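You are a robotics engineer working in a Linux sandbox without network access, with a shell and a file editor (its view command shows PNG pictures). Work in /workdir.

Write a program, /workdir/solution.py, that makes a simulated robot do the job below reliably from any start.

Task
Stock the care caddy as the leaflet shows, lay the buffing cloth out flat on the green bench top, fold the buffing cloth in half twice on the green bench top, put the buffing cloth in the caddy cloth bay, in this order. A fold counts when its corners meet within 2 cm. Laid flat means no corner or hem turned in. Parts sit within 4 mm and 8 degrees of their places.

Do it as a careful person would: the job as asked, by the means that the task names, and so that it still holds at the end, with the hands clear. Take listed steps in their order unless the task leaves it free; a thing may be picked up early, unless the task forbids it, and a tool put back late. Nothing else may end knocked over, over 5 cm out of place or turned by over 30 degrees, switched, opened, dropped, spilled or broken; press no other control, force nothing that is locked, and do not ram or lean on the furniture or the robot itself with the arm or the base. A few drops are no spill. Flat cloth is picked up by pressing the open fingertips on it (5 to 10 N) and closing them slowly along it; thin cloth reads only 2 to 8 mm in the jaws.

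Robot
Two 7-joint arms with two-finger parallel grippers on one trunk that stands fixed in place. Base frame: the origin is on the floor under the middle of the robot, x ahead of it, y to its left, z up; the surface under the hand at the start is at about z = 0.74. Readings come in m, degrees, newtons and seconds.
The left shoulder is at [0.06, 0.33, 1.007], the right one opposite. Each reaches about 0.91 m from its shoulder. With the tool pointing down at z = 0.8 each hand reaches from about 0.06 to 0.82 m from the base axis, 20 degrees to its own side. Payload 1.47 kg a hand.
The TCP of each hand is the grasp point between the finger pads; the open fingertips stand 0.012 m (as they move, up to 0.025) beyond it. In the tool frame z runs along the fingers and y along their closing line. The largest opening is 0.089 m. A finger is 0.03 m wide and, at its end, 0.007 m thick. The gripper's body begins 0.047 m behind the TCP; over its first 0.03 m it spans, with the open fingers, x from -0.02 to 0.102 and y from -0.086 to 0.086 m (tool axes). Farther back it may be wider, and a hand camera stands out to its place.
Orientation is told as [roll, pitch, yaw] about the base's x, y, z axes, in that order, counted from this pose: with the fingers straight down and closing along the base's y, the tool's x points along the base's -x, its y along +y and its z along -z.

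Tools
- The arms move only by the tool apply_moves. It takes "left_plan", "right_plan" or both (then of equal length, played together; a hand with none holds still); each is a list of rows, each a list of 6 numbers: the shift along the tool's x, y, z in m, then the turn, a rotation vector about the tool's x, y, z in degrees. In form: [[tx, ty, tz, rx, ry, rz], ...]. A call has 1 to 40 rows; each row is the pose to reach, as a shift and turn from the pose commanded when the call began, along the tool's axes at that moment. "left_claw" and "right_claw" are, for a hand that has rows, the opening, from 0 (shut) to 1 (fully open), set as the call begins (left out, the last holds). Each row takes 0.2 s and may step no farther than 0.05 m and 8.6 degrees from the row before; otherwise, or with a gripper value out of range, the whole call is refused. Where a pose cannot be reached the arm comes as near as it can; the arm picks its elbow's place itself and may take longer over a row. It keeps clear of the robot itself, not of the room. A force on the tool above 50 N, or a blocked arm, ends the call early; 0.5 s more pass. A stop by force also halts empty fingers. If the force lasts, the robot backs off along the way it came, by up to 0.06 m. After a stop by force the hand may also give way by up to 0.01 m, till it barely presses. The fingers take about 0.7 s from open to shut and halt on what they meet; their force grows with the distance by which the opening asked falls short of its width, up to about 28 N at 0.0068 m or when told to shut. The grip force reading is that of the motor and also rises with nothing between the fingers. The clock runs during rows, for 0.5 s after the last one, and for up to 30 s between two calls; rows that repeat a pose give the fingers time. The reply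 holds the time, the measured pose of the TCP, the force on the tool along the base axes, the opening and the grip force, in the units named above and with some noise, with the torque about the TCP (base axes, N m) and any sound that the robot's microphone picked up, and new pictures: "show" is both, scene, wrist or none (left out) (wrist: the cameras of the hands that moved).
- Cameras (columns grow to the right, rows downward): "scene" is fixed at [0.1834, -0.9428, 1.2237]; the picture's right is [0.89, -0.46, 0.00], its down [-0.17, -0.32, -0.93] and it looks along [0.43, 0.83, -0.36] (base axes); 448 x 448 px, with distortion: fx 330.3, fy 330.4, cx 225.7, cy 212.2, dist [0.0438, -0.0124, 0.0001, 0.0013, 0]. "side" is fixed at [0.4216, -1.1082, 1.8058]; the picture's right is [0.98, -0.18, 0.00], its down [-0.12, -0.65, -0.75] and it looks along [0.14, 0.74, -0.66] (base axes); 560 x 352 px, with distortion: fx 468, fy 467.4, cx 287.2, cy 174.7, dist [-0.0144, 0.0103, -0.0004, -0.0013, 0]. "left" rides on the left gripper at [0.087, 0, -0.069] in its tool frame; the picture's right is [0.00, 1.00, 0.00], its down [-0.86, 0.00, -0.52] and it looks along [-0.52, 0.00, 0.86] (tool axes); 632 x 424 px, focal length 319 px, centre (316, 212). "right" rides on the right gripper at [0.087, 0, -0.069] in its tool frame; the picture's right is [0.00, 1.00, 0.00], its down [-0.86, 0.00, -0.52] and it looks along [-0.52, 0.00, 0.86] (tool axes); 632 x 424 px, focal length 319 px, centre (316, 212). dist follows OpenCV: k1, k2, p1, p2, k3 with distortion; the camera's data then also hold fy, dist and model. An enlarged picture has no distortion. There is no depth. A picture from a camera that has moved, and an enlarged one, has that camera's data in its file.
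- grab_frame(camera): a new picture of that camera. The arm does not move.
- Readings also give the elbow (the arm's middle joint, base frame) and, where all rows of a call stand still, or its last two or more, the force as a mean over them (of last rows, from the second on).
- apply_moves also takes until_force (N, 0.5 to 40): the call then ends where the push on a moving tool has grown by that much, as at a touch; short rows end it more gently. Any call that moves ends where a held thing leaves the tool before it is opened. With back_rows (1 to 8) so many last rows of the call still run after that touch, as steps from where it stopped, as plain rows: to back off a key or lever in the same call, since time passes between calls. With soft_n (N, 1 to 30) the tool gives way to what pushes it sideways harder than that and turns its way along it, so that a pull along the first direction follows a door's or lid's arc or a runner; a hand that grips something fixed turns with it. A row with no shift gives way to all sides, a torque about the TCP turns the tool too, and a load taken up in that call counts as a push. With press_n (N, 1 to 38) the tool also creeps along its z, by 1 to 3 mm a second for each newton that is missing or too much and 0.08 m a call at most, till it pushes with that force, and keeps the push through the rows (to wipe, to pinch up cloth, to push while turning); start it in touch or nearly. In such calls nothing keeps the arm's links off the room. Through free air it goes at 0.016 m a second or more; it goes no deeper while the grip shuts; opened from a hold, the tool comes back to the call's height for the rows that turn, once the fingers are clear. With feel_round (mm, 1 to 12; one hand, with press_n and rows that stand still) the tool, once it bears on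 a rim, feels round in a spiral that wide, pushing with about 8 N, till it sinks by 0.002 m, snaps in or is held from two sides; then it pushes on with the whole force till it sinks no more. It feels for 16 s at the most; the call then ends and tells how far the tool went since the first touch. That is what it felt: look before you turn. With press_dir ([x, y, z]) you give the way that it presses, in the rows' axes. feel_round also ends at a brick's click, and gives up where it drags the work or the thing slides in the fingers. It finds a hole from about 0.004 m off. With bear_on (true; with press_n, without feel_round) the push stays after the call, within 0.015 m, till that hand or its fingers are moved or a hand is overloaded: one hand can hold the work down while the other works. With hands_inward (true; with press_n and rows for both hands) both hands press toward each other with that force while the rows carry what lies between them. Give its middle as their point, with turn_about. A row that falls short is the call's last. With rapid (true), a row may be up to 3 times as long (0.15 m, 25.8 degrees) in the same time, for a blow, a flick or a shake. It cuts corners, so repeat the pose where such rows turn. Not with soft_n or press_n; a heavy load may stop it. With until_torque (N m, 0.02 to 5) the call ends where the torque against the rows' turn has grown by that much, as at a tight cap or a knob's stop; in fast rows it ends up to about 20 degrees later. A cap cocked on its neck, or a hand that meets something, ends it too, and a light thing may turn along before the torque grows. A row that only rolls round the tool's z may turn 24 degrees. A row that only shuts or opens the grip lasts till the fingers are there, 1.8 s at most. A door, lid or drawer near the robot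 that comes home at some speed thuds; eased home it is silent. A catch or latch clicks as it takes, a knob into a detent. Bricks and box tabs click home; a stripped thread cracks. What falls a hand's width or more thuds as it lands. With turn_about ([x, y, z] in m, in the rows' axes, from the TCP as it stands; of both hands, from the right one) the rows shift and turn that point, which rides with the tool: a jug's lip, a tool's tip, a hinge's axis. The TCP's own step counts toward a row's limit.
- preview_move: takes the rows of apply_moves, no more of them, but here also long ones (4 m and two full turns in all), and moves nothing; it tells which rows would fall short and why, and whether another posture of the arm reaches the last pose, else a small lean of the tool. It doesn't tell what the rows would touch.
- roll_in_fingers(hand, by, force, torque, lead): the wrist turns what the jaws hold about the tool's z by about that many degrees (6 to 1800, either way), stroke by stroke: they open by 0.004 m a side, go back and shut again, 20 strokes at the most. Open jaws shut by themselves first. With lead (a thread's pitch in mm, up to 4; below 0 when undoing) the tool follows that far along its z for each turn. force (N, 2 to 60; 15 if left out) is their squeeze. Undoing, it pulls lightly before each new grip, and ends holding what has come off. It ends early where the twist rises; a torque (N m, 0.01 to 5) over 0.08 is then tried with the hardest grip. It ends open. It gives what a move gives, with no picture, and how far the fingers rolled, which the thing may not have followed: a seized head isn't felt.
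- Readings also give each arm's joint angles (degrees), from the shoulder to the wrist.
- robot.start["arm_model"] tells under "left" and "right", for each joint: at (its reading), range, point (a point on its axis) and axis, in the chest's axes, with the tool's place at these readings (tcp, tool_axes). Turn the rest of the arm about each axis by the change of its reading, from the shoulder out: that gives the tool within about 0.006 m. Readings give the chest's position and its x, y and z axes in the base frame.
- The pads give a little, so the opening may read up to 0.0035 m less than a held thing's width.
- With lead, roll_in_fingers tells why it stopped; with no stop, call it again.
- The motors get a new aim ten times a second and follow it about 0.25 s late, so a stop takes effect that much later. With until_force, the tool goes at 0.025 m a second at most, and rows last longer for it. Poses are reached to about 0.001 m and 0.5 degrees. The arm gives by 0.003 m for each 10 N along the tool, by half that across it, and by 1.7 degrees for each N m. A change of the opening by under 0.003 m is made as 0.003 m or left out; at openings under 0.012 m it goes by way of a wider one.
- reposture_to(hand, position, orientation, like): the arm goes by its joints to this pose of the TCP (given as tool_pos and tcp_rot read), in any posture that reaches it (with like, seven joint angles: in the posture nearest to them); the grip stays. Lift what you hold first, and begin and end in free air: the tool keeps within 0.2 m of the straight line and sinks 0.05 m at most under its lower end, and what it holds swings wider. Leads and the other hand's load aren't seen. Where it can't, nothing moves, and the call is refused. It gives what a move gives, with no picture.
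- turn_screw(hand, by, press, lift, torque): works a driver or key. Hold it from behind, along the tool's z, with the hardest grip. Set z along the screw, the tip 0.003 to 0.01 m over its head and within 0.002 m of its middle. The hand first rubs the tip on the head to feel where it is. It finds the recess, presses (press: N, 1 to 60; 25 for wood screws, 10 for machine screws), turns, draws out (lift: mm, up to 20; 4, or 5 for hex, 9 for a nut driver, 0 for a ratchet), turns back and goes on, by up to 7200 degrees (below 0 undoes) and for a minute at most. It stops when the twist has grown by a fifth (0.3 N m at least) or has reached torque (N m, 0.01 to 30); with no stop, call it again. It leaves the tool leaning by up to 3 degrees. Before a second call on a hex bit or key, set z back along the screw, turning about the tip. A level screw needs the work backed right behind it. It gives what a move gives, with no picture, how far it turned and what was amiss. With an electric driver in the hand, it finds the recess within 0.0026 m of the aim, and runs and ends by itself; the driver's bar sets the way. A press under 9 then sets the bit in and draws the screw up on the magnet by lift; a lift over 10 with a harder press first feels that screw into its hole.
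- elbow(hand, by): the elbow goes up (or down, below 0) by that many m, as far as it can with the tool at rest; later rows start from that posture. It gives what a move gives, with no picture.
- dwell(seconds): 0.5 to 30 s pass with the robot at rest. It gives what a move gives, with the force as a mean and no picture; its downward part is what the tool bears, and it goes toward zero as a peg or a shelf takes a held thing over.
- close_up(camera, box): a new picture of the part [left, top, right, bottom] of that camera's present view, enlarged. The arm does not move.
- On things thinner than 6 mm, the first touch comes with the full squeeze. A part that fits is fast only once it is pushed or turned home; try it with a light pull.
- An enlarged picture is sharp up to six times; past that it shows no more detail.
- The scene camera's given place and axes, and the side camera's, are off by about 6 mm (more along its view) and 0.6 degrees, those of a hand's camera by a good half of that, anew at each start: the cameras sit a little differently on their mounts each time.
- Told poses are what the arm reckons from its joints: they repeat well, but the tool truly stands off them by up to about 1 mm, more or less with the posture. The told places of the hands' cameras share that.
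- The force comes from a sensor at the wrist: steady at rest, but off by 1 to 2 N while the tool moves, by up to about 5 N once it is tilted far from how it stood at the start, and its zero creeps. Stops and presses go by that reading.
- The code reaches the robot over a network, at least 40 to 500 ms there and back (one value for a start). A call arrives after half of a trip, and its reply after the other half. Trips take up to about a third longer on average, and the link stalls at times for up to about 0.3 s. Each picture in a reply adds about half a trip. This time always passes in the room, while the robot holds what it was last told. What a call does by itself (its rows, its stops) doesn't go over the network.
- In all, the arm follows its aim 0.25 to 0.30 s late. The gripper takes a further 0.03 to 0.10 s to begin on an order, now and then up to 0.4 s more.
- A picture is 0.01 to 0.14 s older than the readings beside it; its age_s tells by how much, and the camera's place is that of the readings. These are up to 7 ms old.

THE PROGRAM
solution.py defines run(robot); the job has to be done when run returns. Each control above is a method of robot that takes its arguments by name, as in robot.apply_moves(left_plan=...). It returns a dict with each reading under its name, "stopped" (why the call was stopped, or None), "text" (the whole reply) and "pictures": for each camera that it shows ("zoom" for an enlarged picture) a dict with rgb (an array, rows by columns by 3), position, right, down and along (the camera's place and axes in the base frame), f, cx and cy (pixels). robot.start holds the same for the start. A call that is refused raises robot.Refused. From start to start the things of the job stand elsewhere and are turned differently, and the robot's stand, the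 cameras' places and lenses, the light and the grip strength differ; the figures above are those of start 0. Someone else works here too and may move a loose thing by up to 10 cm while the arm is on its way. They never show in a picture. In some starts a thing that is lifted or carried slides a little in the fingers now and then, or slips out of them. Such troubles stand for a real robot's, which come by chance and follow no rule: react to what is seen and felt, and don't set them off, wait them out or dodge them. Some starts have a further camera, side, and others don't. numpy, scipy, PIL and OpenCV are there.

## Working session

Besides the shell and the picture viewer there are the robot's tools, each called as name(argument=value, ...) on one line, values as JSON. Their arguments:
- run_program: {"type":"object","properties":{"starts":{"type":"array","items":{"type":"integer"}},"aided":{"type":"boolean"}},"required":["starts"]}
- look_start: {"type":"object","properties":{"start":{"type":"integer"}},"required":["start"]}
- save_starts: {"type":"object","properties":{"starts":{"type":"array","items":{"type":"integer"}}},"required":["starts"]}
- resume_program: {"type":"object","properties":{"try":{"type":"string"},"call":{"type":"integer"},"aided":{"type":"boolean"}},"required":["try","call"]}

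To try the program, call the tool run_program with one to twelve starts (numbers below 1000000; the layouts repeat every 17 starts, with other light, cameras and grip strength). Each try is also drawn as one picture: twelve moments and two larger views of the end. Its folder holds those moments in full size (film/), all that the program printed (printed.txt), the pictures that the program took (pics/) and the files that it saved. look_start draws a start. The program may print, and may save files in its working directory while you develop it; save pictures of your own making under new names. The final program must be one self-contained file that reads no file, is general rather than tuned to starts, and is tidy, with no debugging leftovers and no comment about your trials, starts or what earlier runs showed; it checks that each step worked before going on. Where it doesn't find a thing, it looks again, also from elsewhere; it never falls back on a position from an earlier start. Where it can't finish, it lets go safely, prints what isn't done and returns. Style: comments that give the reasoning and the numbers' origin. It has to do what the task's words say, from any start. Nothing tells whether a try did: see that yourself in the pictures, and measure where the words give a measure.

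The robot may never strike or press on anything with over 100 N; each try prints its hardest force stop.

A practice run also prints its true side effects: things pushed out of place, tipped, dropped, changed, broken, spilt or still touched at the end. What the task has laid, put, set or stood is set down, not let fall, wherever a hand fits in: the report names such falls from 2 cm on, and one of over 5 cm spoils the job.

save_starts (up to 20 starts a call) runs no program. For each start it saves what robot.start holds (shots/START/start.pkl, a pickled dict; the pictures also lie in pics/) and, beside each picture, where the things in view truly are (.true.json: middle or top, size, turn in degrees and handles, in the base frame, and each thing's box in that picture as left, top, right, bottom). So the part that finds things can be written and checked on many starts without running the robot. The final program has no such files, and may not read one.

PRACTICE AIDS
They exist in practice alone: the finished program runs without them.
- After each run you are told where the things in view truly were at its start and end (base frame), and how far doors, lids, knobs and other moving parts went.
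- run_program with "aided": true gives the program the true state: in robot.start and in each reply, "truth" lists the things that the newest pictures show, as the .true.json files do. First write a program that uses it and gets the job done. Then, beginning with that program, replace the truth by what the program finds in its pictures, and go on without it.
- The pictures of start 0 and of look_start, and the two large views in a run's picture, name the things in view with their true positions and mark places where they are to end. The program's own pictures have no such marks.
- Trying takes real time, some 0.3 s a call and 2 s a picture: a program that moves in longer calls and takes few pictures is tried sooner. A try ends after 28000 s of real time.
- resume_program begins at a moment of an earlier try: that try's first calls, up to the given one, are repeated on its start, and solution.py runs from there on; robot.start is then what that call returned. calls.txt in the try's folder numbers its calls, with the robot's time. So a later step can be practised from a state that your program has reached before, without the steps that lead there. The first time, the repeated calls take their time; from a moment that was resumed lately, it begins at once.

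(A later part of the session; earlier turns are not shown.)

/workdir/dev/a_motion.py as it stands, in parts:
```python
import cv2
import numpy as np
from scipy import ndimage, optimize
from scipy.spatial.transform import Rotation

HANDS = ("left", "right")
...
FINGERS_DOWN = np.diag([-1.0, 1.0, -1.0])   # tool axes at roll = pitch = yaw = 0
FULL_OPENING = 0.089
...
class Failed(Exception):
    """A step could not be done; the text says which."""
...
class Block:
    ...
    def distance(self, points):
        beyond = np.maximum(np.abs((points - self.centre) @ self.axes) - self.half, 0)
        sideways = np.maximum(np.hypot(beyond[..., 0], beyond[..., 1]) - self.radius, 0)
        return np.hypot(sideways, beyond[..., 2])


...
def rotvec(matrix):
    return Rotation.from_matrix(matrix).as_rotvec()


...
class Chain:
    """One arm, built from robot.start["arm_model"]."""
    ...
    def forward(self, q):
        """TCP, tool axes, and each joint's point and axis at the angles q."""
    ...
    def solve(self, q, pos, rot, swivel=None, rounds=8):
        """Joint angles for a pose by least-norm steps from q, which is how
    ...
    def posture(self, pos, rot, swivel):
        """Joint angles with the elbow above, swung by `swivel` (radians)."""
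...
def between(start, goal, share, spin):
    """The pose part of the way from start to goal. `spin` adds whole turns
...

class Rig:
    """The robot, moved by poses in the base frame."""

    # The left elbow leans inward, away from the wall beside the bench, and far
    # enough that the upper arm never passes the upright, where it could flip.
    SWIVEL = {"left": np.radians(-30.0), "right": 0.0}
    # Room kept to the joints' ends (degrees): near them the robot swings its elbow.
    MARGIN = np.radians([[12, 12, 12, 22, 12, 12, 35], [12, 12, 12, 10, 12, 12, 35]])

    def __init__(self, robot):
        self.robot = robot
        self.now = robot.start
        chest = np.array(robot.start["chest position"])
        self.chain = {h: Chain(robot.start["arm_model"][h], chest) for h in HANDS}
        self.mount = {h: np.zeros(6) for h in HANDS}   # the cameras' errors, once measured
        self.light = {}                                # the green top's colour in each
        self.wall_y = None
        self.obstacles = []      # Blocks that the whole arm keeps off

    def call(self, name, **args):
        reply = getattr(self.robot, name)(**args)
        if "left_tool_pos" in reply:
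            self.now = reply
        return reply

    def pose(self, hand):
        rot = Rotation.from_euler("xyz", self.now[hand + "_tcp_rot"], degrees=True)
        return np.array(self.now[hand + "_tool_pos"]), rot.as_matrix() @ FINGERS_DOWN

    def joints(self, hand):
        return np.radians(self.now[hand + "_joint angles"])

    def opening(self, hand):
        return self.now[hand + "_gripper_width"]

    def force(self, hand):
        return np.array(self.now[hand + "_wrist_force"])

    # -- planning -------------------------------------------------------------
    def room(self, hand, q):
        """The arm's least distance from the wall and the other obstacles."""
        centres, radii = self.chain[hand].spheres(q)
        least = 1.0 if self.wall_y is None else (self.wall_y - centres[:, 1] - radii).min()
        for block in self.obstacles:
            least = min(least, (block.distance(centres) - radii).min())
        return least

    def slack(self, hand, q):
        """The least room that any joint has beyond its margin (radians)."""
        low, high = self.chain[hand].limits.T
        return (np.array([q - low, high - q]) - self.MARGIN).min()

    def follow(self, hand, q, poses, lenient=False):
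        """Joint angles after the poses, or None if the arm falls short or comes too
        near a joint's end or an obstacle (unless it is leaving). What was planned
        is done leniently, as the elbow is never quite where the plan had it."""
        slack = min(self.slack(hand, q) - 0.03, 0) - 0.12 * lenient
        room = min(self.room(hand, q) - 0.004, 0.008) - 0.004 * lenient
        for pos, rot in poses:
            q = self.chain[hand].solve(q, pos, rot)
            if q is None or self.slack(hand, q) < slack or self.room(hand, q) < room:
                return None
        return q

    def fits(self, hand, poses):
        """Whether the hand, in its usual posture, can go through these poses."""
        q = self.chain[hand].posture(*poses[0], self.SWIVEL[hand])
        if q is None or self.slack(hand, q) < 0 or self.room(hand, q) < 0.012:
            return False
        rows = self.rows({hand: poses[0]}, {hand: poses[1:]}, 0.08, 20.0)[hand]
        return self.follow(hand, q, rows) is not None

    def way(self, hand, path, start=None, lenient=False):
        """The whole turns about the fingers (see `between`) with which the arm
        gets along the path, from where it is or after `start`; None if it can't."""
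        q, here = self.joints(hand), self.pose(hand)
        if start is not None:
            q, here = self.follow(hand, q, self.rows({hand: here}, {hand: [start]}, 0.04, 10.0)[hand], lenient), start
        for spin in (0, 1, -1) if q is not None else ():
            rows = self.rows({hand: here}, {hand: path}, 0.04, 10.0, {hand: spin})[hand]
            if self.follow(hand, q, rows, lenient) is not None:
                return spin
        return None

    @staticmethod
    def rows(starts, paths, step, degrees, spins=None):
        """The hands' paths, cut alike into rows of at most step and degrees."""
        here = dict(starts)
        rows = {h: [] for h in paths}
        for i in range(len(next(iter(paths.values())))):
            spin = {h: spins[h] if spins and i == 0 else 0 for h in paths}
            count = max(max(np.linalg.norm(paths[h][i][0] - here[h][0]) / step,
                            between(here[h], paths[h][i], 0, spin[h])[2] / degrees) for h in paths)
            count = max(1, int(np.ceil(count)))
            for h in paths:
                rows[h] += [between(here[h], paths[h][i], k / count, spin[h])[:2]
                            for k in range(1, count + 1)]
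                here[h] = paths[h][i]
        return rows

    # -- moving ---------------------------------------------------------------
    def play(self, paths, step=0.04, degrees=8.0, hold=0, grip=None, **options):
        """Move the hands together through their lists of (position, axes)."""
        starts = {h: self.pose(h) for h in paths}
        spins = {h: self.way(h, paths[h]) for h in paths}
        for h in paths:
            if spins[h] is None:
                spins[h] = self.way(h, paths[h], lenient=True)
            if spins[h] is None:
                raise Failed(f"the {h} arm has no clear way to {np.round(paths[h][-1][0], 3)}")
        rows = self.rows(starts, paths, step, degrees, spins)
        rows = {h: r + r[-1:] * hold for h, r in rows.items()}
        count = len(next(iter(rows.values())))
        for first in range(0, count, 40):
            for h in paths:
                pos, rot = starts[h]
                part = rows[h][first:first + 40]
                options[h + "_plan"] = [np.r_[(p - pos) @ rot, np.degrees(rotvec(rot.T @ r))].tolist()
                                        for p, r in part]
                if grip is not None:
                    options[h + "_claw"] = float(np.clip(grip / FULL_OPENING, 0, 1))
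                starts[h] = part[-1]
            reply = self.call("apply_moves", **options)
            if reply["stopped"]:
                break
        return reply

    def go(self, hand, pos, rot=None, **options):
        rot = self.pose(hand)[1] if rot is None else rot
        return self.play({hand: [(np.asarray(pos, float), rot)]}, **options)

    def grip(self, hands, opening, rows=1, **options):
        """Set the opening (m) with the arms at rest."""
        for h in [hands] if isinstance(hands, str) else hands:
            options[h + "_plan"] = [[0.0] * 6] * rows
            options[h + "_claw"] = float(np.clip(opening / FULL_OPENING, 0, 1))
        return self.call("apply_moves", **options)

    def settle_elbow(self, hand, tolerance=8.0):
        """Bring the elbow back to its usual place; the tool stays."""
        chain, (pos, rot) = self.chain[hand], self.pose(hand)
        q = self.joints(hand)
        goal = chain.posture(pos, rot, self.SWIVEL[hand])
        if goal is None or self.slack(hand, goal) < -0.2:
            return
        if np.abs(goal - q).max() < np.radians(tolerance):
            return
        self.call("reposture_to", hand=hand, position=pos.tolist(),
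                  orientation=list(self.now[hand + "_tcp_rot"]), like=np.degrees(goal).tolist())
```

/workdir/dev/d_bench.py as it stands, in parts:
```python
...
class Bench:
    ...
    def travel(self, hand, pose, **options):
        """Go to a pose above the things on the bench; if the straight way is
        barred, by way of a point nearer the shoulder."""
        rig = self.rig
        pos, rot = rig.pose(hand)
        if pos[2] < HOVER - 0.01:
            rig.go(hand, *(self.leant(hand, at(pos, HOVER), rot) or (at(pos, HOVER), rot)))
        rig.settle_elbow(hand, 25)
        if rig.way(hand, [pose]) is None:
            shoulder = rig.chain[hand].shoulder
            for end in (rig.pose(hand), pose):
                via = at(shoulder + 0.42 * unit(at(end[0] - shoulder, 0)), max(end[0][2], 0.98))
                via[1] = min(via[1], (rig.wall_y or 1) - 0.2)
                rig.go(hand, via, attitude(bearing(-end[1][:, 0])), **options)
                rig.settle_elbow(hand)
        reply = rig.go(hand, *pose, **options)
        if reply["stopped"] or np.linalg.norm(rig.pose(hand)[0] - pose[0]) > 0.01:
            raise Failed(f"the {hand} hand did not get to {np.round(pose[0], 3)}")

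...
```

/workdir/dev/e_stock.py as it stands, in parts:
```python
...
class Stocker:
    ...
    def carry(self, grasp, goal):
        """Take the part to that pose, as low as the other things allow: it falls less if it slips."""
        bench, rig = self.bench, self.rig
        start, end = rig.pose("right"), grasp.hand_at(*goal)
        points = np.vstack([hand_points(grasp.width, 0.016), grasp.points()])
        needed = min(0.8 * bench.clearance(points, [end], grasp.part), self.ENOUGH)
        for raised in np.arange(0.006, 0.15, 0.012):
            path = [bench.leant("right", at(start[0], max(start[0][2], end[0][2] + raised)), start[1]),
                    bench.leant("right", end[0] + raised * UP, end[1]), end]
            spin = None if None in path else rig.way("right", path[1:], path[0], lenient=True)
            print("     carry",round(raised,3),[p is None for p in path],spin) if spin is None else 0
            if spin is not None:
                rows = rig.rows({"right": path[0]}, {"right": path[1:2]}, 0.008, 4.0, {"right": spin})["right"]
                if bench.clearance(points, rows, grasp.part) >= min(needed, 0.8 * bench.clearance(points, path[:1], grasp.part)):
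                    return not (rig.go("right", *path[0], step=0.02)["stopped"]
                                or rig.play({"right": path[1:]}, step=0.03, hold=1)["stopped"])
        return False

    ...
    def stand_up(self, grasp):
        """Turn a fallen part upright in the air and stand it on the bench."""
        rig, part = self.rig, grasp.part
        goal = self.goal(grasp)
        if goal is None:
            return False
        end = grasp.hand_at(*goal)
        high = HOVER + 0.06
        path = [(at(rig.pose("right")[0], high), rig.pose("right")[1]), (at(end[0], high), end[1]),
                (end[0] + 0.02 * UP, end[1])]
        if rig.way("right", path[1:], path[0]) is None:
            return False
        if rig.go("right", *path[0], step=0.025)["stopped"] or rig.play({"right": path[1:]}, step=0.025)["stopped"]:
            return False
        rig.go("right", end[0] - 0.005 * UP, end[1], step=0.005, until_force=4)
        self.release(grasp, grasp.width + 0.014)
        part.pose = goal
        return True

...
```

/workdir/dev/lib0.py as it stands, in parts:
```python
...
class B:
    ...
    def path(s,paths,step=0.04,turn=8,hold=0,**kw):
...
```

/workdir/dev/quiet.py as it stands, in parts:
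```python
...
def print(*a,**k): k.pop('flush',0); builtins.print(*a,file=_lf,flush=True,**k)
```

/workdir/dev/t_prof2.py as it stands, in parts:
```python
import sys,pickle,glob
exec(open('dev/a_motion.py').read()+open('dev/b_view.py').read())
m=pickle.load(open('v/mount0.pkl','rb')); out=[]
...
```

View /workdir/v/a.png

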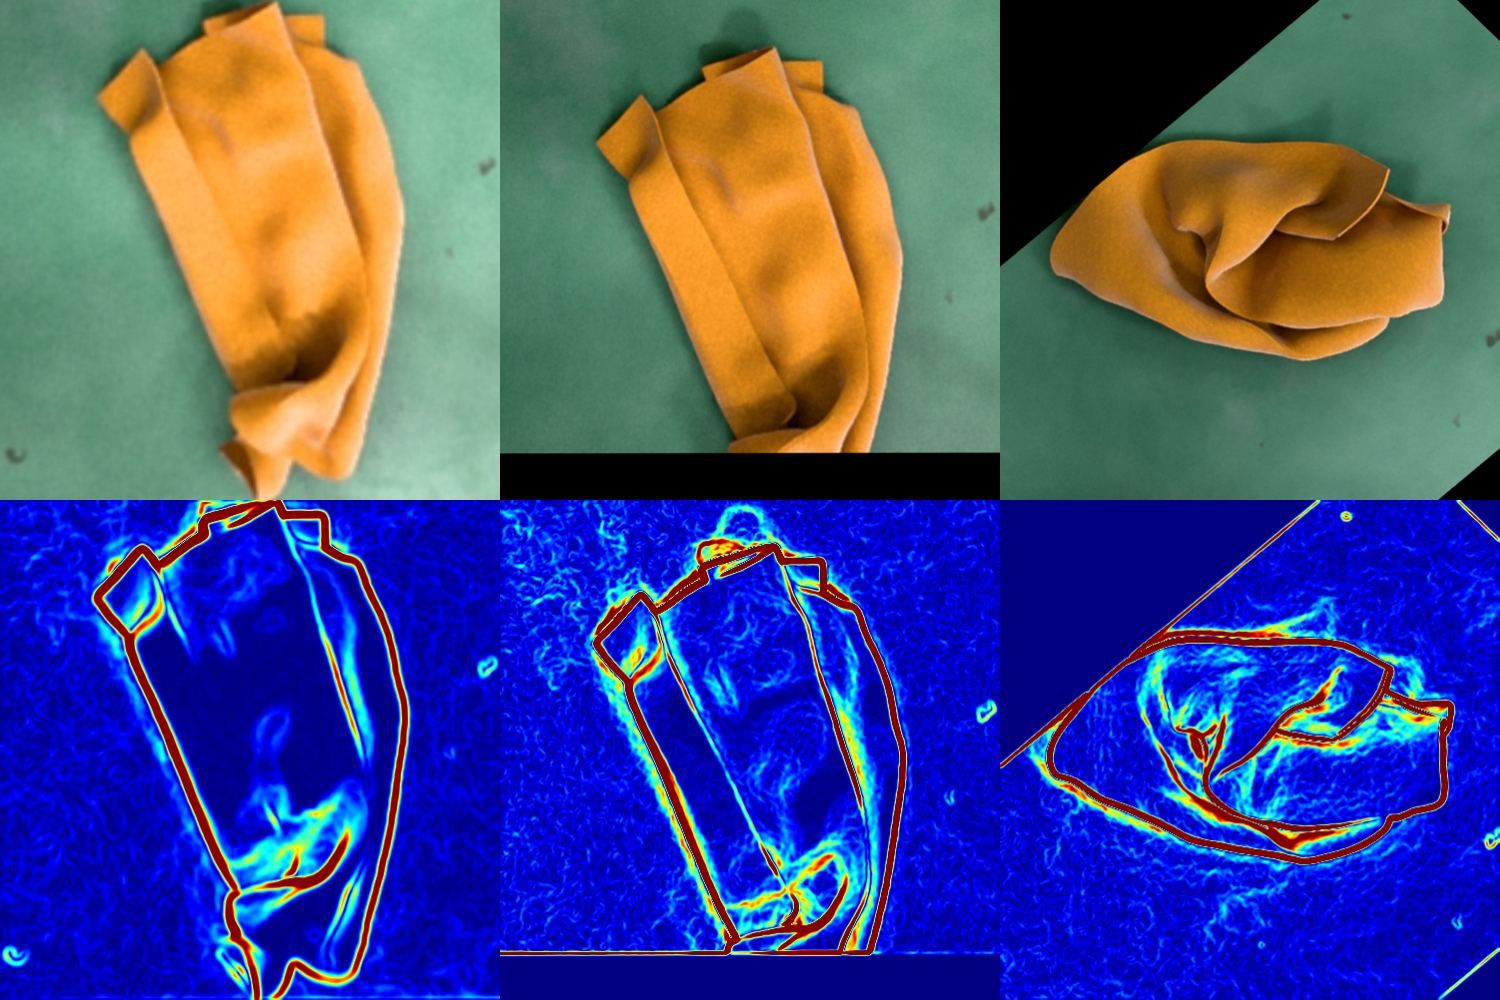

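```bash
cd /workdir && cp -r dev dev_bak1 && python3 - <<'E'
import re
p='dev/a_motion.py'; s=open(p).read()
s=s.replace("from scipy import ndimage, optimize\n","from scipy import ndimage, optimize\nfrom scipy.spatial.distance import cdist\n").replace("import cv2\n","import itertools\n\nimport cv2\n",1)
a=s.index('class Rig:')
new='''class Rig:
    """The robot, moved by poses in the base frame."""

    # Swivels of the elbows to choose from, the usual one first. The left elbow leans inward, away
    # from the wall, and so far that the upper arm does not pass the upright, where it could flip.
    SWIVELS = {"left": np.radians([-30, -45, -60, -15, -75, 15]), "right": np.radians([0, -25, -50, 20])}
    # Room kept to the joints' ends (degrees): near them the robot swings its elbow.
    MARGIN = np.radians([[12, 12, 12, 22, 12, 12, 35], [12, 12, 12, 10, 12, 12, 35]])

    def __init__(self, robot):
        self.robot = robot
        self.now = robot.start
        chest = np.array(robot.start["chest position"])
        self.chain = {h: Chain(robot.start["arm_model"][h], chest) for h in HANDS}
        self.mount = {h: np.zeros(6) for h in HANDS}   # the cameras' errors, once measured
        self.light = {}                                # the green top's colour in each
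        self.wall_y = None
        self.obstacles = []      # Blocks that the whole arm keeps off

    def call(self, name, **args):
        reply = getattr(self.robot, name)(**args)
        if "left_tool_pos" in reply:
            self.now = reply
        return reply

    def pose(self, hand):
        rot = Rotation.from_euler("xyz", self.now[hand + "_tcp_rot"], degrees=True)
        return np.array(self.now[hand + "_tool_pos"]), rot.as_matrix() @ FINGERS_DOWN

    def joints(self):
        return {h: np.radians(self.now[h + "_joint angles"]) for h in HANDS}

    def opening(self, hand):
        return self.now[hand + "_gripper_width"]

    # -- planning -------------------------------------------------------------
    def room(self, joints, hands):
        """The least distance of these arms from the wall, the obstacles and (less 0.01 m) the other arm."""
        spheres = {h: self.chain[h].spheres(joints[h]) for h in HANDS}
        (left, left_radii), (right, right_radii) = spheres.values()
        least = (cdist(left, right) - left_radii[:, None] - right_radii).min() - 0.01
        for centres, radii in (spheres[h] for h in hands):
            if self.wall_y is not None:
                least = min(least, (self.wall_y - centres[:, 1] - radii).min())
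            for block in self.obstacles:
                least = min(least, (block.distance(centres) - radii).min())
        return least

    def slack(self, joints, hands):
        """The least room that any joint has beyond its margin (radians)."""
        return min((np.array([joints[h] - self.chain[h].limits[:, 0], self.chain[h].limits[:, 1] - joints[h]])
                    - self.MARGIN).min() for h in hands)

    def follow(self, joints, rows, lenient=False):
        """Joint angles after the hands' rows, or None if an arm falls short or comes
        too near a joint's end or an obstacle (unless it is leaving). What was planned
        is done leniently, as an elbow is never quite where the plan had it."""
        slack = min(self.slack(joints, rows) - 0.03, 0) - 0.12 * lenient
        room = min(self.room(joints, rows) - 0.004, 0.008) - 0.004 * lenient
        joints = dict(joints)
        for poses in zip(*rows.values()):
            for hand, pose in zip(rows, poses):
                joints[hand] = self.chain[hand].solve(joints[hand], *pose)
                if joints[hand] is None:
                    return None
            if self.slack(joints, rows) < slack or self.room(joints, rows) < room:
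                return None
        return joints

    def way(self, paths, joints=None, lenient=False):
        """The whole turns about the fingers (see `between`) with which the hands get along
        their paths, and the joint angles then; None for both if they can't."""
        joints = joints or self.joints()
        starts = {h: self.chain[h].forward(joints[h])[:2] for h in paths}
        for turns in itertools.product((0, 1, -1), repeat=len(paths)):
            spins = dict(zip(paths, turns))
            end = self.follow(joints, self.rows(starts, paths, 0.05, 12.0, spins), lenient)
            if end is not None:
                return spins, end
        return None, None

    def postures(self, poses, choices=None):
        """One after another, the joint angles that put these hands at their poses in free room."""
        found = {h: {} for h in poses}
        orders = itertools.product(*(range(len(self.SWIVELS[h][:choices])) for h in poses))
        for order in sorted(orders, key=sum):
            joints = self.joints()
            for hand, i in zip(poses, order):
                if i not in found[hand]:
                    found[hand][i] = self.chain[hand].posture(*poses[hand], self.SWIVELS[hand][i])
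                joints[hand] = found[hand][i]
                if found[hand].get(0) is None:      # out of reach, whatever the elbow does
                    return
            if all(q is not None for q in joints.values()):
                if self.slack(joints, poses) >= 0 and self.room(joints, poses) >= 0.012:
                    yield joints

    def rehearse(self, paths, choices=None):
        """Joint angles at the paths' first poses from which the hands get through the rest, or None."""
        starts = {h: path[0] for h, path in paths.items()}
        rows = self.rows(starts, {h: path[1:] for h, path in paths.items()}, 0.06, 15.0)
        return next((joints for joints in self.postures(starts, choices)
                     if self.follow(joints, rows) is not None), None)

    def fits(self, hand, poses):
        """Whether the hand, in its usual posture, can go through these poses."""
        return self.rehearse({hand: poses}, choices=1) is not None

    @staticmethod
    def rows(starts, paths, step, degrees, spins=None):
        """The hands' paths, cut alike into rows of at most step and degrees."""
        here = dict(starts)
        rows = {h: [] for h in paths}
        for i in range(len(next(iter(paths.values())))):
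            spin = {h: spins[h] if spins and i == 0 else 0 for h in paths}
            count = max(max(np.linalg.norm(paths[h][i][0] - here[h][0]) / step,
                            between(here[h], paths[h][i], 0, spin[h])[2] / degrees) for h in paths)
            count = max(1, int(np.ceil(count)))
            for h in paths:
                rows[h] += [between(here[h], paths[h][i], k / count, spin[h])[:2]
                            for k in range(1, count + 1)]
                here[h] = paths[h][i]
        return rows

    # -- moving ---------------------------------------------------------------
    def play(self, paths, step=0.04, degrees=8.0, hold=0, grip=None, **options):
        """Move the hands together through their lists of (position, axes)."""
        spins = self.way(paths)[0] or self.way(paths, lenient=True)[0]
        if spins is None:
            raise Failed(f"there is no clear way for the {' and '.join(paths)} arm")
        starts = {h: self.pose(h) for h in paths}
        rows = {h: r + r[-1:] * hold for h, r in self.rows(starts, paths, step, degrees, spins).items()}
        for first in range(0, len(next(iter(rows.values()))), 40):
            for h in paths:
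                pos, rot = starts[h]
                part = rows[h][first:first + 40]
                options[h + "_plan"] = [np.r_[(p - pos) @ rot, np.degrees(rotvec(rot.T @ r))].tolist()
                                        for p, r in part]
                if grip is not None:
                    options[h + "_claw"] = float(np.clip(grip / FULL_OPENING, 0, 1))
                starts[h] = part[-1]
            reply = self.call("apply_moves", **options)
            if reply["stopped"]:
                break
        return reply

    def go(self, hand, pos, rot=None, **options):
        rot = self.pose(hand)[1] if rot is None else rot
        return self.play({hand: [(np.asarray(pos, float), rot)]}, **options)

    def grip(self, hands, opening, rows=1, **options):
        """Set the opening (m) with the arms at rest."""
        for h in [hands] if isinstance(hands, str) else hands:
            options[h + "_plan"] = [[0.0] * 6] * rows
            options[h + "_claw"] = float(np.clip(opening / FULL_OPENING, 0, 1))
        return self.call("apply_moves", **options)

    def swing_elbow(self, hand, goal=None, tolerance=8.0):
        """Bring the elbow to where it is at the joint angles `goal`, or to its usual place. The robot
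        goes there by its joints; in steps of 25 degrees that leaves the tool where it is."""
        chain, (pos, rot), joints = self.chain[hand], self.pose(hand), self.joints()
        now = chain.swivel(chain.forward(joints[hand])[2])
        swivel = self.SWIVELS[hand][0] if goal is None else chain.swivel(chain.forward(goal)[2])
        last = chain.posture(pos, rot, swivel)
        if last is None or np.abs(last - joints[hand]).max() < np.radians(tolerance):
            return
        if self.slack({**joints, hand: last}, [hand]) < -0.2 or self.room({**joints, hand: last}, [hand]) < 0:
            return
        count = int(np.ceil(abs(swivel - now) / np.radians(25) + 1e-6))
        for value in np.linspace(now, swivel, count + 1)[1:]:
            q = chain.posture(pos, rot, value)
            if q is not None:
                self.call("reposture_to", hand=hand, position=pos.tolist(),
                          orientation=list(self.now[hand + "_tcp_rot"]), like=np.degrees(q).tolist())

    def prepare(self, paths):
        """Swing the elbows, if need be, so that the hands get along these paths. False if they can't."""
        if self.way(paths)[0] is not None:
            return True
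        joints = self.rehearse({h: [self.pose(h)] + path for h, path in paths.items()})
        for hand in paths if joints else ():
            self.swing_elbow(hand, joints[hand], 2.0)
        return self.way(paths, lenient=True)[0] is not None
'''
open(p,'w').write(s[:a]+new)
p='dev/d_bench.py'; s=open(p).read()
s=s.replace("rig.settle_elbow(hand, 25)","rig.swing_elbow(hand, tolerance=25)").replace("settle_elbow","swing_elbow").replace("if rig.way(hand, [pose]) is None:","if rig.way({hand: [pose]})[0] is None:")
open(p,'w').write(s)
p='dev/e_stock.py'; s=open(p).read()
s=s.replace('''            spin = None if None in path else rig.way("right", path[1:], path[0], lenient=True)
            print("     carry",round(raised,3),[p is None for p in path],spin) if spin is None else 0
            if spin is not None:
                rows = rig.rows({"right": path[0]}, {"right": path[1:2]}, 0.008, 4.0, {"right": spin})["right"]
''','''            lifted = None if None in path else rig.way({"right": path[:1]}, lenient=True)[1]
            spins = lifted and rig.way({"right": path[1:]}, lifted, lenient=True)[0]
            print("     carry",round(raised,3),[p is None for p in path],spins) if spins is None else 0
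            if spins is not None:
                rows = rig.rows({"right": path[0]}, {"right": path[1:2]}, 0.008, 4.0, spins)["right"]
''')
s=s.replace('''        if rig.way("right", path[1:], path[0]) is None:
            return False
''','''        lifted = rig.way({"right": path[:1]})[1]
        if lifted is None or rig.way({"right": path[1:]}, lifted)[0] is None:
            return False
''')
open(p,'w').write(s)
E
grep -n "rig.way\|\.joints(\|\.force(\|SWIVEL" dev/[b-h]_*.py dev/dbg.py dev/r1.py; sed -n 200,461p dev/c_find.py
```

```text
dev/d_bench.py:94:        if rig.way({hand: [pose]})[0] is None:
dev/e_stock.py:222:            lifted = None if None in path else rig.way({"right": path[:1]}, lenient=True)[1]
dev/e_stock.py:223:            spins = lifted and rig.way({"right": path[1:]}, lifted, lenient=True)[0]
dev/e_stock.py:277:        lifted = rig.way({"right": path[:1]})[1]
dev/e_stock.py:278:        if lifted is None or rig.way({"right": path[1:]}, lifted)[0] is None:
dev/dbg.py:19:        print(f"#{s.n} {tag} t={r['clock']} rt={time.time()-s.t0:.0f} {h[0]} p={r[h+'_tool_pos']} F={r[h+'_wrist_force']} w={r[h+'_gripper_width']} g={r[h+'_finger_force']} sw={np.degrees(Chain.swivel(s.chain[h].forward(s.joints(h))[2])):.0f}",flush=True)
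dev/dbg.py:26:                q=s.joints(h)
            edges, expected = [], 0
            for view, mask in zip(views, masks or [v.free for v in views]):
                # Pockets are darker than the top; the bench is greener than the wood.
                red, green = view.smooth[..., 0].copy(), view.smooth[..., 1]
                found, normals, strength = map(np.concatenate, zip(
                    find_edges(view, red, points[:count], out[:count], reach),
                    find_edges(view, green - red, points[count:], out[count:], reach)))
                usable = view.sample(mask, view.project(points[:, 0])) > 0.99
                usable[count:] &= ((view.pos - points[count:, 0]) * out[count:]).sum(1) < -0.005
                edges.append((found, normals, usable & (strength > 0.035)))
                expected += usable.sum()

            def misses(values):
                points = arrange(values)[:, 0]
                return np.concatenate([((v.project(points) - found) * normals).sum(1)[usable]
                                       for v, (found, normals, usable) in zip(views, edges)])

            def costs(values):
                # Edges that are far off are others' (Cauchy's measure); the mount's bounds always hold.
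                miss, scale = misses(values), reach / 6
                return np.r_[np.sign(miss) * scale * np.sqrt(np.log1p((miss / scale) ** 2)), (known * weight)[loose]]

            miss = misses(optimize.least_squares(costs, known[loose], x_scale=0.001, max_nfev=30).x)
        self.misfit = 1 - (np.abs(miss) < 0.7).sum() / max(expected, 60)
        return known[3:]


class Shape:
    """A part's surface. `profile` runs from the middle of the foot to that of
    the top: height (mm), radius (mm), and the paint up to the next entry ("metal"
    mirrors what is near; None has print on it). With `core` the section is an oblong."""

    def __init__(self, profile, core=(0.0, 0.0)):
        heights, radii, paints = zip(*profile)
        self.core, self.radius, self.height = np.array(core), max(radii) / 1000, max(heights) / 1000
        if any(core):
            ring = np.array([(x, y) for x, y in zip([1] * 12 + list(np.linspace(1, -1, 7)[:-1]),
                                                    list(np.linspace(-1, 1, 13)[:-1]) + [1] * 6)])
            ring = np.vstack([ring, -ring])
            rings = [ring * (self.core * (r > 0) + r / 1000) for r in radii]
        else:
            ring = circle_outline((0, 0, 0), 1, 48)[1][:, :2]
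            rings = [ring * r / 1000 for r in radii]
        self.mesh = np.array([np.c_[ring, np.full(len(ring), z / 1000)] for ring, z in zip(rings, heights)])
        low, high = self.mesh[:-1], self.mesh[1:]
        low_next, high_next = np.roll(low, -1, 1), np.roll(high, -1, 1)
        normals = np.cross(high_next - low, high - low_next)
        areas = np.linalg.norm(normals, axis=2)
        self.normals = normals / areas[..., None]
        self.middles = (low + high + low_next + high_next) / 4
        self.paints = paints[:-1]
        # Spots spread over each paint, and a halo 5 mm off the outline from every side.
        random = np.random.default_rng(0)

        def scatter(count, bands, border):
            chance = (areas * np.array(bands)[:, None]).ravel()
            faces = np.unravel_index(random.choice(chance.size, count, p=chance / chance.sum()), areas.shape)
            up, along = random.uniform(border, 1 - border, (count, 1)), random.uniform(size=(count, 1))
            below, above = (a[faces] + along * (b - a)[faces] for a, b in ((low, low_next), (high, high_next)))
            return below + up * (above - below), self.normals[faces]

        self.spots = {paint: scatter(100, [p == paint for p in self.paints], 0.15)
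                      for paint in dict.fromkeys(self.paints) if paint in PAINTS}
        self.surface = scatter(6000, [True] * len(self.paints), 0.0)
        self.main = next(iter(self.spots))
        ways = random.normal(size=(160, 3)) * (1, 1, 0.6)
        ways /= np.linalg.norm(ways, axis=1, keepdims=True)
        corners = self.mesh.reshape(-1, 3)
        self.halo = corners[np.argmax(ways @ corners.T, 1)] + 0.005 * ways, ways

    def block(self, foot, axes):
        return Block(foot + axes[:, 2] * self.height / 2, axes, (*self.core, self.height / 2), self.radius)

    def bodies(self, foot, axes):
        """The convex pieces between the profile's entries, in the base frame."""
        mesh = foot + self.mesh[:, ::2] @ axes.T
        return [mesh[i:i + 2].reshape(-1, 3) for i in range(len(mesh) - 1)]

    def likeness(self, view, feet, axes, mask, above=0.0):
        """How well the picture shows the part at each of these feet: 1 when all
        paints are in their places and the main one stops at the outline.
        Only what lies higher than `above` on the part is looked at."""
        def look(points, normals):
            keep = points[:, 2] >= above
            points = (feet[:, None] + points[keep] @ axes.T).astype(np.float32)
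            toward = view.pos - points
            facing = (toward * (normals[keep] @ axes.T)).sum(-1) / np.linalg.norm(toward, axis=-1)
            pixels = view.project(points)
            return pixels, facing, view.sample(mask, pixels)

        matches = []
        for paint, spots in self.spots.items():
            pixels, facing, seen = look(*spots)
            weight = np.maximum(facing, 0)
            hits = (view.sample(view.paint(paint), pixels) * weight * seen).sum(1)
            matches.append(hits / np.maximum((weight * np.maximum(seen, 0.4)).sum(1), 1.5))
        pixels, facing, seen = look(*self.halo)
        grazing = np.abs(facing) < 0.25
        spill = seen * view.sample(view.paint(self.main), pixels) + 0.4 * (1 - seen)
        spill = (spill * grazing).sum(1) / np.maximum(grazing.sum(1), 1)
        return np.prod(matches, 0) ** (1 / len(matches)) * (1 - spill)

    def outline(self, view, foot, axes, mask):
        """The edges that this view shows of the part: its outline and the
        borders between its paints. In the part's frame, as find_edges wants them."""
        eye = (view.pos - foot) @ axes
        front = ((eye - self.middles) * self.normals).sum(2) > 0
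        distance = np.linalg.norm(self.middles.mean(1) - eye, axis=1)
        bodies = self.bodies(foot, axes)
        edges = []
        for i, paint in enumerate(self.paints):
            low, high = self.mesh[i], self.mesh[i + 1]
            pairs = []
            for j in np.flatnonzero(front[i] != np.roll(front[i], 1)):
                length = np.linalg.norm(high[j] - low[j])
                pairs += [(low[j] + s / length * (high[j] - low[j]), high[j] - low[j])
                          for s in np.arange(0.001, length - 0.0005, 0.002)]
            if i:
                border = front[i] & front[i - 1] & (len({paint, self.paints[i - 1]} - {None}) == 2)
                after = np.roll(low, -1, 0)
                pairs += [((low[j] + after[j]) / 2, after[j] - low[j])
                          for j in np.flatnonzero((front[i] != front[i - 1]) | border)]
            if pairs:
                points = np.array([(p, p + 0.001 * unit(d)) for p, d in pairs])
                nearer = [b for k, b in enumerate(bodies) if distance[k] < distance[i] and abs(k - i + 0.5) > 1]
                # Eroding what is hidden keeps edges that merely touch a nearer piece.
                free = cv2.dilate(view.without(nearer, 0, np.ones_like(mask)), np.ones((3, 3))) * mask
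                edges.append(points[view.sample(free, view.project(foot + points[:, 0] @ axes.T)) > 0.9])
        return np.concatenate(edges + [np.zeros((0, 2, 3))])

    def contrast(self, view, foot, axes, shifts, mask, above=0.0):
        """For each shift of the part, how much of its outline lies on edges in the picture."""
        local = self.outline(view, foot, axes, mask)
        points = foot + local[local[:, 0, 2] >= above][::2] @ axes.T
        normals = 1.3 * edge_pixels(view, points)[1]
        pixels = view.project((points[:, 0] + shifts[:, None]).astype(np.float32))
        steps = view.sample(view.log, pixels + normals) - view.sample(view.log, pixels - normals)
        steps = np.minimum(np.linalg.norm(steps, axis=-1), 0.35) * view.sample(mask, pixels)
        return steps.sum(1) / max(len(points), 20)

    def fit(self, view, pose_of, start, mask, above=0.0, reaches=(3, 2), prior=0.0):
        """Fit parameters (m, or radians times 0.03 m) so that the edges at the
        pose pose_of(parameters) lie on the picture's. Also gives the share that do."""
        values, start = np.array(start, float), np.array(start, float)
        for reach in reaches:
            foot, axes = pose_of(values)
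            local = self.outline(view, foot, axes, mask)
            local = local[local[:, 0, 2] >= above]
            if len(local) < 12:
                return values, 0.0
            found, normals, strength = find_edges(view, view.log, foot + local @ axes.T,
                                                  np.zeros(3), reach, signed=False)
            usable = strength > 0.06

            def misses(values):
                foot, axes = pose_of(values)
                miss = ((view.project(foot + local[:, 0] @ axes.T) - found) * normals).sum(1)
                return np.r_[miss[usable], prior * (values - start)]

            result = optimize.least_squares(misses, values, loss="cauchy", f_scale=reach / 4,
                                            x_scale=0.001, max_nfev=30)
            values = result.x
        return values, (np.abs(result.fun[:-len(values)]) < 1.2).sum() / len(local)


class Part:
    """A thing for the caddy. `depth` is its pocket's, `hold` the height on it
    that the fingertips reach down to. `pose` is its foot and axes, once seen."""

    SURE = 0.42     # of `find`'s measure: the parts mostly reach 0.6 to 0.9, other things under 0.35

    def __init__(self, key, name, depth, hold, profile, core=(0.0, 0.0)):
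        self.key, self.name, self.depth, self.hold = key, name, depth, hold
        self.shape = Shape(profile, core)
        self.round = not any(core)
        self.pose, self.seated = None, False

    def seat(self, caddy):
        xy = Caddy.ROUND[self.key][:2] if self.round else Caddy.SLOT[:2]
        return caddy.point(xy, Caddy.TOP - self.depth), caddy.axes()

    def block(self):
        return self.shape.block(*self.pose)

    def upright(self):
        return self.pose[1][2, 2] > 0.9

    def stances(self, fallen):
        """The ways that the part can stand (or lie): its foot, from the point under its middle, and its axes."""
        if not fallen:
            return [(np.zeros(3), turn(UP, yaw))
                    for yaw in np.radians([0.0] if self.round else np.arange(0, 180, 12))]
        lying = [turn(UP, yaw) @ turn((0, 1, 0), np.pi / 2)
                 for yaw in np.radians(np.arange(0, 360 if self.round else 180, 12))]
        shape = self.shape
        return [((shape.radius + shape.core[0]) * UP - axes[:, 2] * shape.height / 2, axes) for axes in lying]

    def find(self, view, mask, points, fallen=False):
        """The part's pose at one of these points, if colours and edges both
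        bear it out, and how well they do."""
        shape = self.shape
        blot = cv2.dilate(view.paint(shape.main) * mask, np.ones((7, 7)))
        middle = shape.spots[shape.main][0].mean(0)
        guesses = []
        for offset, axes in self.stances(fallen):
            feet = points[view.sample(blot, view.project(points + offset + axes @ middle)) > 0.5] + offset
            if len(feet):
                feet = feet[::1 + len(feet) // 3000]
                values = shape.likeness(view, feet, axes, mask)
                guesses += [(values[i], feet[i], axes) for i in np.argsort(-values)[:150] if values[i] > 0.25]
        best, best_value, tried = None, self.SURE, []
        for _, foot, axes in sorted(guesses, key=lambda g: -g[0]):
            if len(tried) < 3 and all(np.linalg.norm(foot - t) > 0.02 for t in tried):
                tried.append(foot)
                pose, agreed = self.refine(view, mask, (foot, axes), 0.012)
                value = agreed * np.sqrt(shape.likeness(view, pose[0][None], pose[1], mask)[0])
                if value > best_value:
                    best, best_value = pose, value
        return best, best_value

    def refine(self, view, mask, pose, span, above=0.0):
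        """The pose, shifted by up to `span` and turned on its level till the
        edges fit; and the share of them that do."""
        foot, axes = pose
        middle = foot + axes[:, 2] * self.shape.height / 2
        turns = not self.round or axes[2, 2] < 0.9

        def pose_of(values):
            spin = turn(UP, values[2:].sum() / 0.03)
            return middle + at(values, 0) + spin @ (foot - middle), spin @ axes

        cell = 1.5 * np.linalg.norm(view.pos - middle) / view.f
        shifts = level_grid((-span, -span), (span, span), cell, 0).reshape(-1, 3)
        arcs = 0.03 * np.radians([0, -4, 4, -8, 8, -12, 12] if turns else [0])
        values = [self.shape.contrast(view, *pose_of(np.array([0, 0, arc])), shifts, mask, above) for arc in arcs]
        k, i = np.unravel_index(np.argmax(values), np.shape(values))
        values, agreed = self.shape.fit(view, pose_of, [*shifts[i, :2], arcs[k]][:2 + turns], mask, above)
        return pose_of(values), agreed


def leaflet_steps():
    """The parts, in the leaflet's three steps. Each stands upright in the pocket with its name."""
    polish = Part("polish", "guitar polish bottle", 0.026, 0.050, [
        (0, 0, "white"), (0, 18.4, "white"), (1, 19, "white"), (20, 19, None), (80, 19, "white"),
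        (84, 19, "white"), (91, 16, "white"), (96.3, 10.5, "black"), (111, 10.5, "black"),
        (112, 9.5, "black"), (112, 0, None)])
    oil = Part("oil", "lemon oil bottle", 0.026, 0.042, [
        (0, 0, "yellow"), (0, 14.6, "yellow"), (1, 15, "yellow"), (70, 15, "yellow"),
        (82, 10.5, "black"), (97, 10.5, "black"), (98, 9.5, "black"), (98, 0, None)])
    tin = Part("paste", "fret paste tin", 0.012, 0.014, [
        (0, 0, "metal"), (0, 23.5, "metal"), (15, 23.5, "blue"), (15.1, 24, "blue"), (26, 24, "blue"),
        (26, 17, None), (26, 0, None)])
    stick = Part("strings", "string cleaner stick", 0.026, 0.038, [
        (0, 0, "red"), (0, 10.3, "red"), (1, 10.8, "red"), (58, 10.8, "black"), (79.3, 11, "black"),
        (81, 9, "black"), (81, 0, None)])
    eraser = Part("eraser", "fret eraser", 0.014, 0.016, [
        (0, 0, "grey"), (0, 0.3, "grey"), (0.8, 1, "grey"), (27.2, 1, "grey"), (28, 0.3, "grey"),
        (28, 0, None)], core=(0.009, 0.024))
    brush = Part("brush", "dusting brush", 0.026, 0.033, [
        (0, 0, "emerald"), (0, 8.6, "emerald"), (1, 9, "emerald"), (58, 8.8, "metal"), (70, 8.4, "black"),
        (89, 10.8, "black"), (96, 8.4, "black"), (100, 4, "black"), (100, 0, None)])
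    return [[polish, oil], [tin, stick], [eraser, brush]]
```

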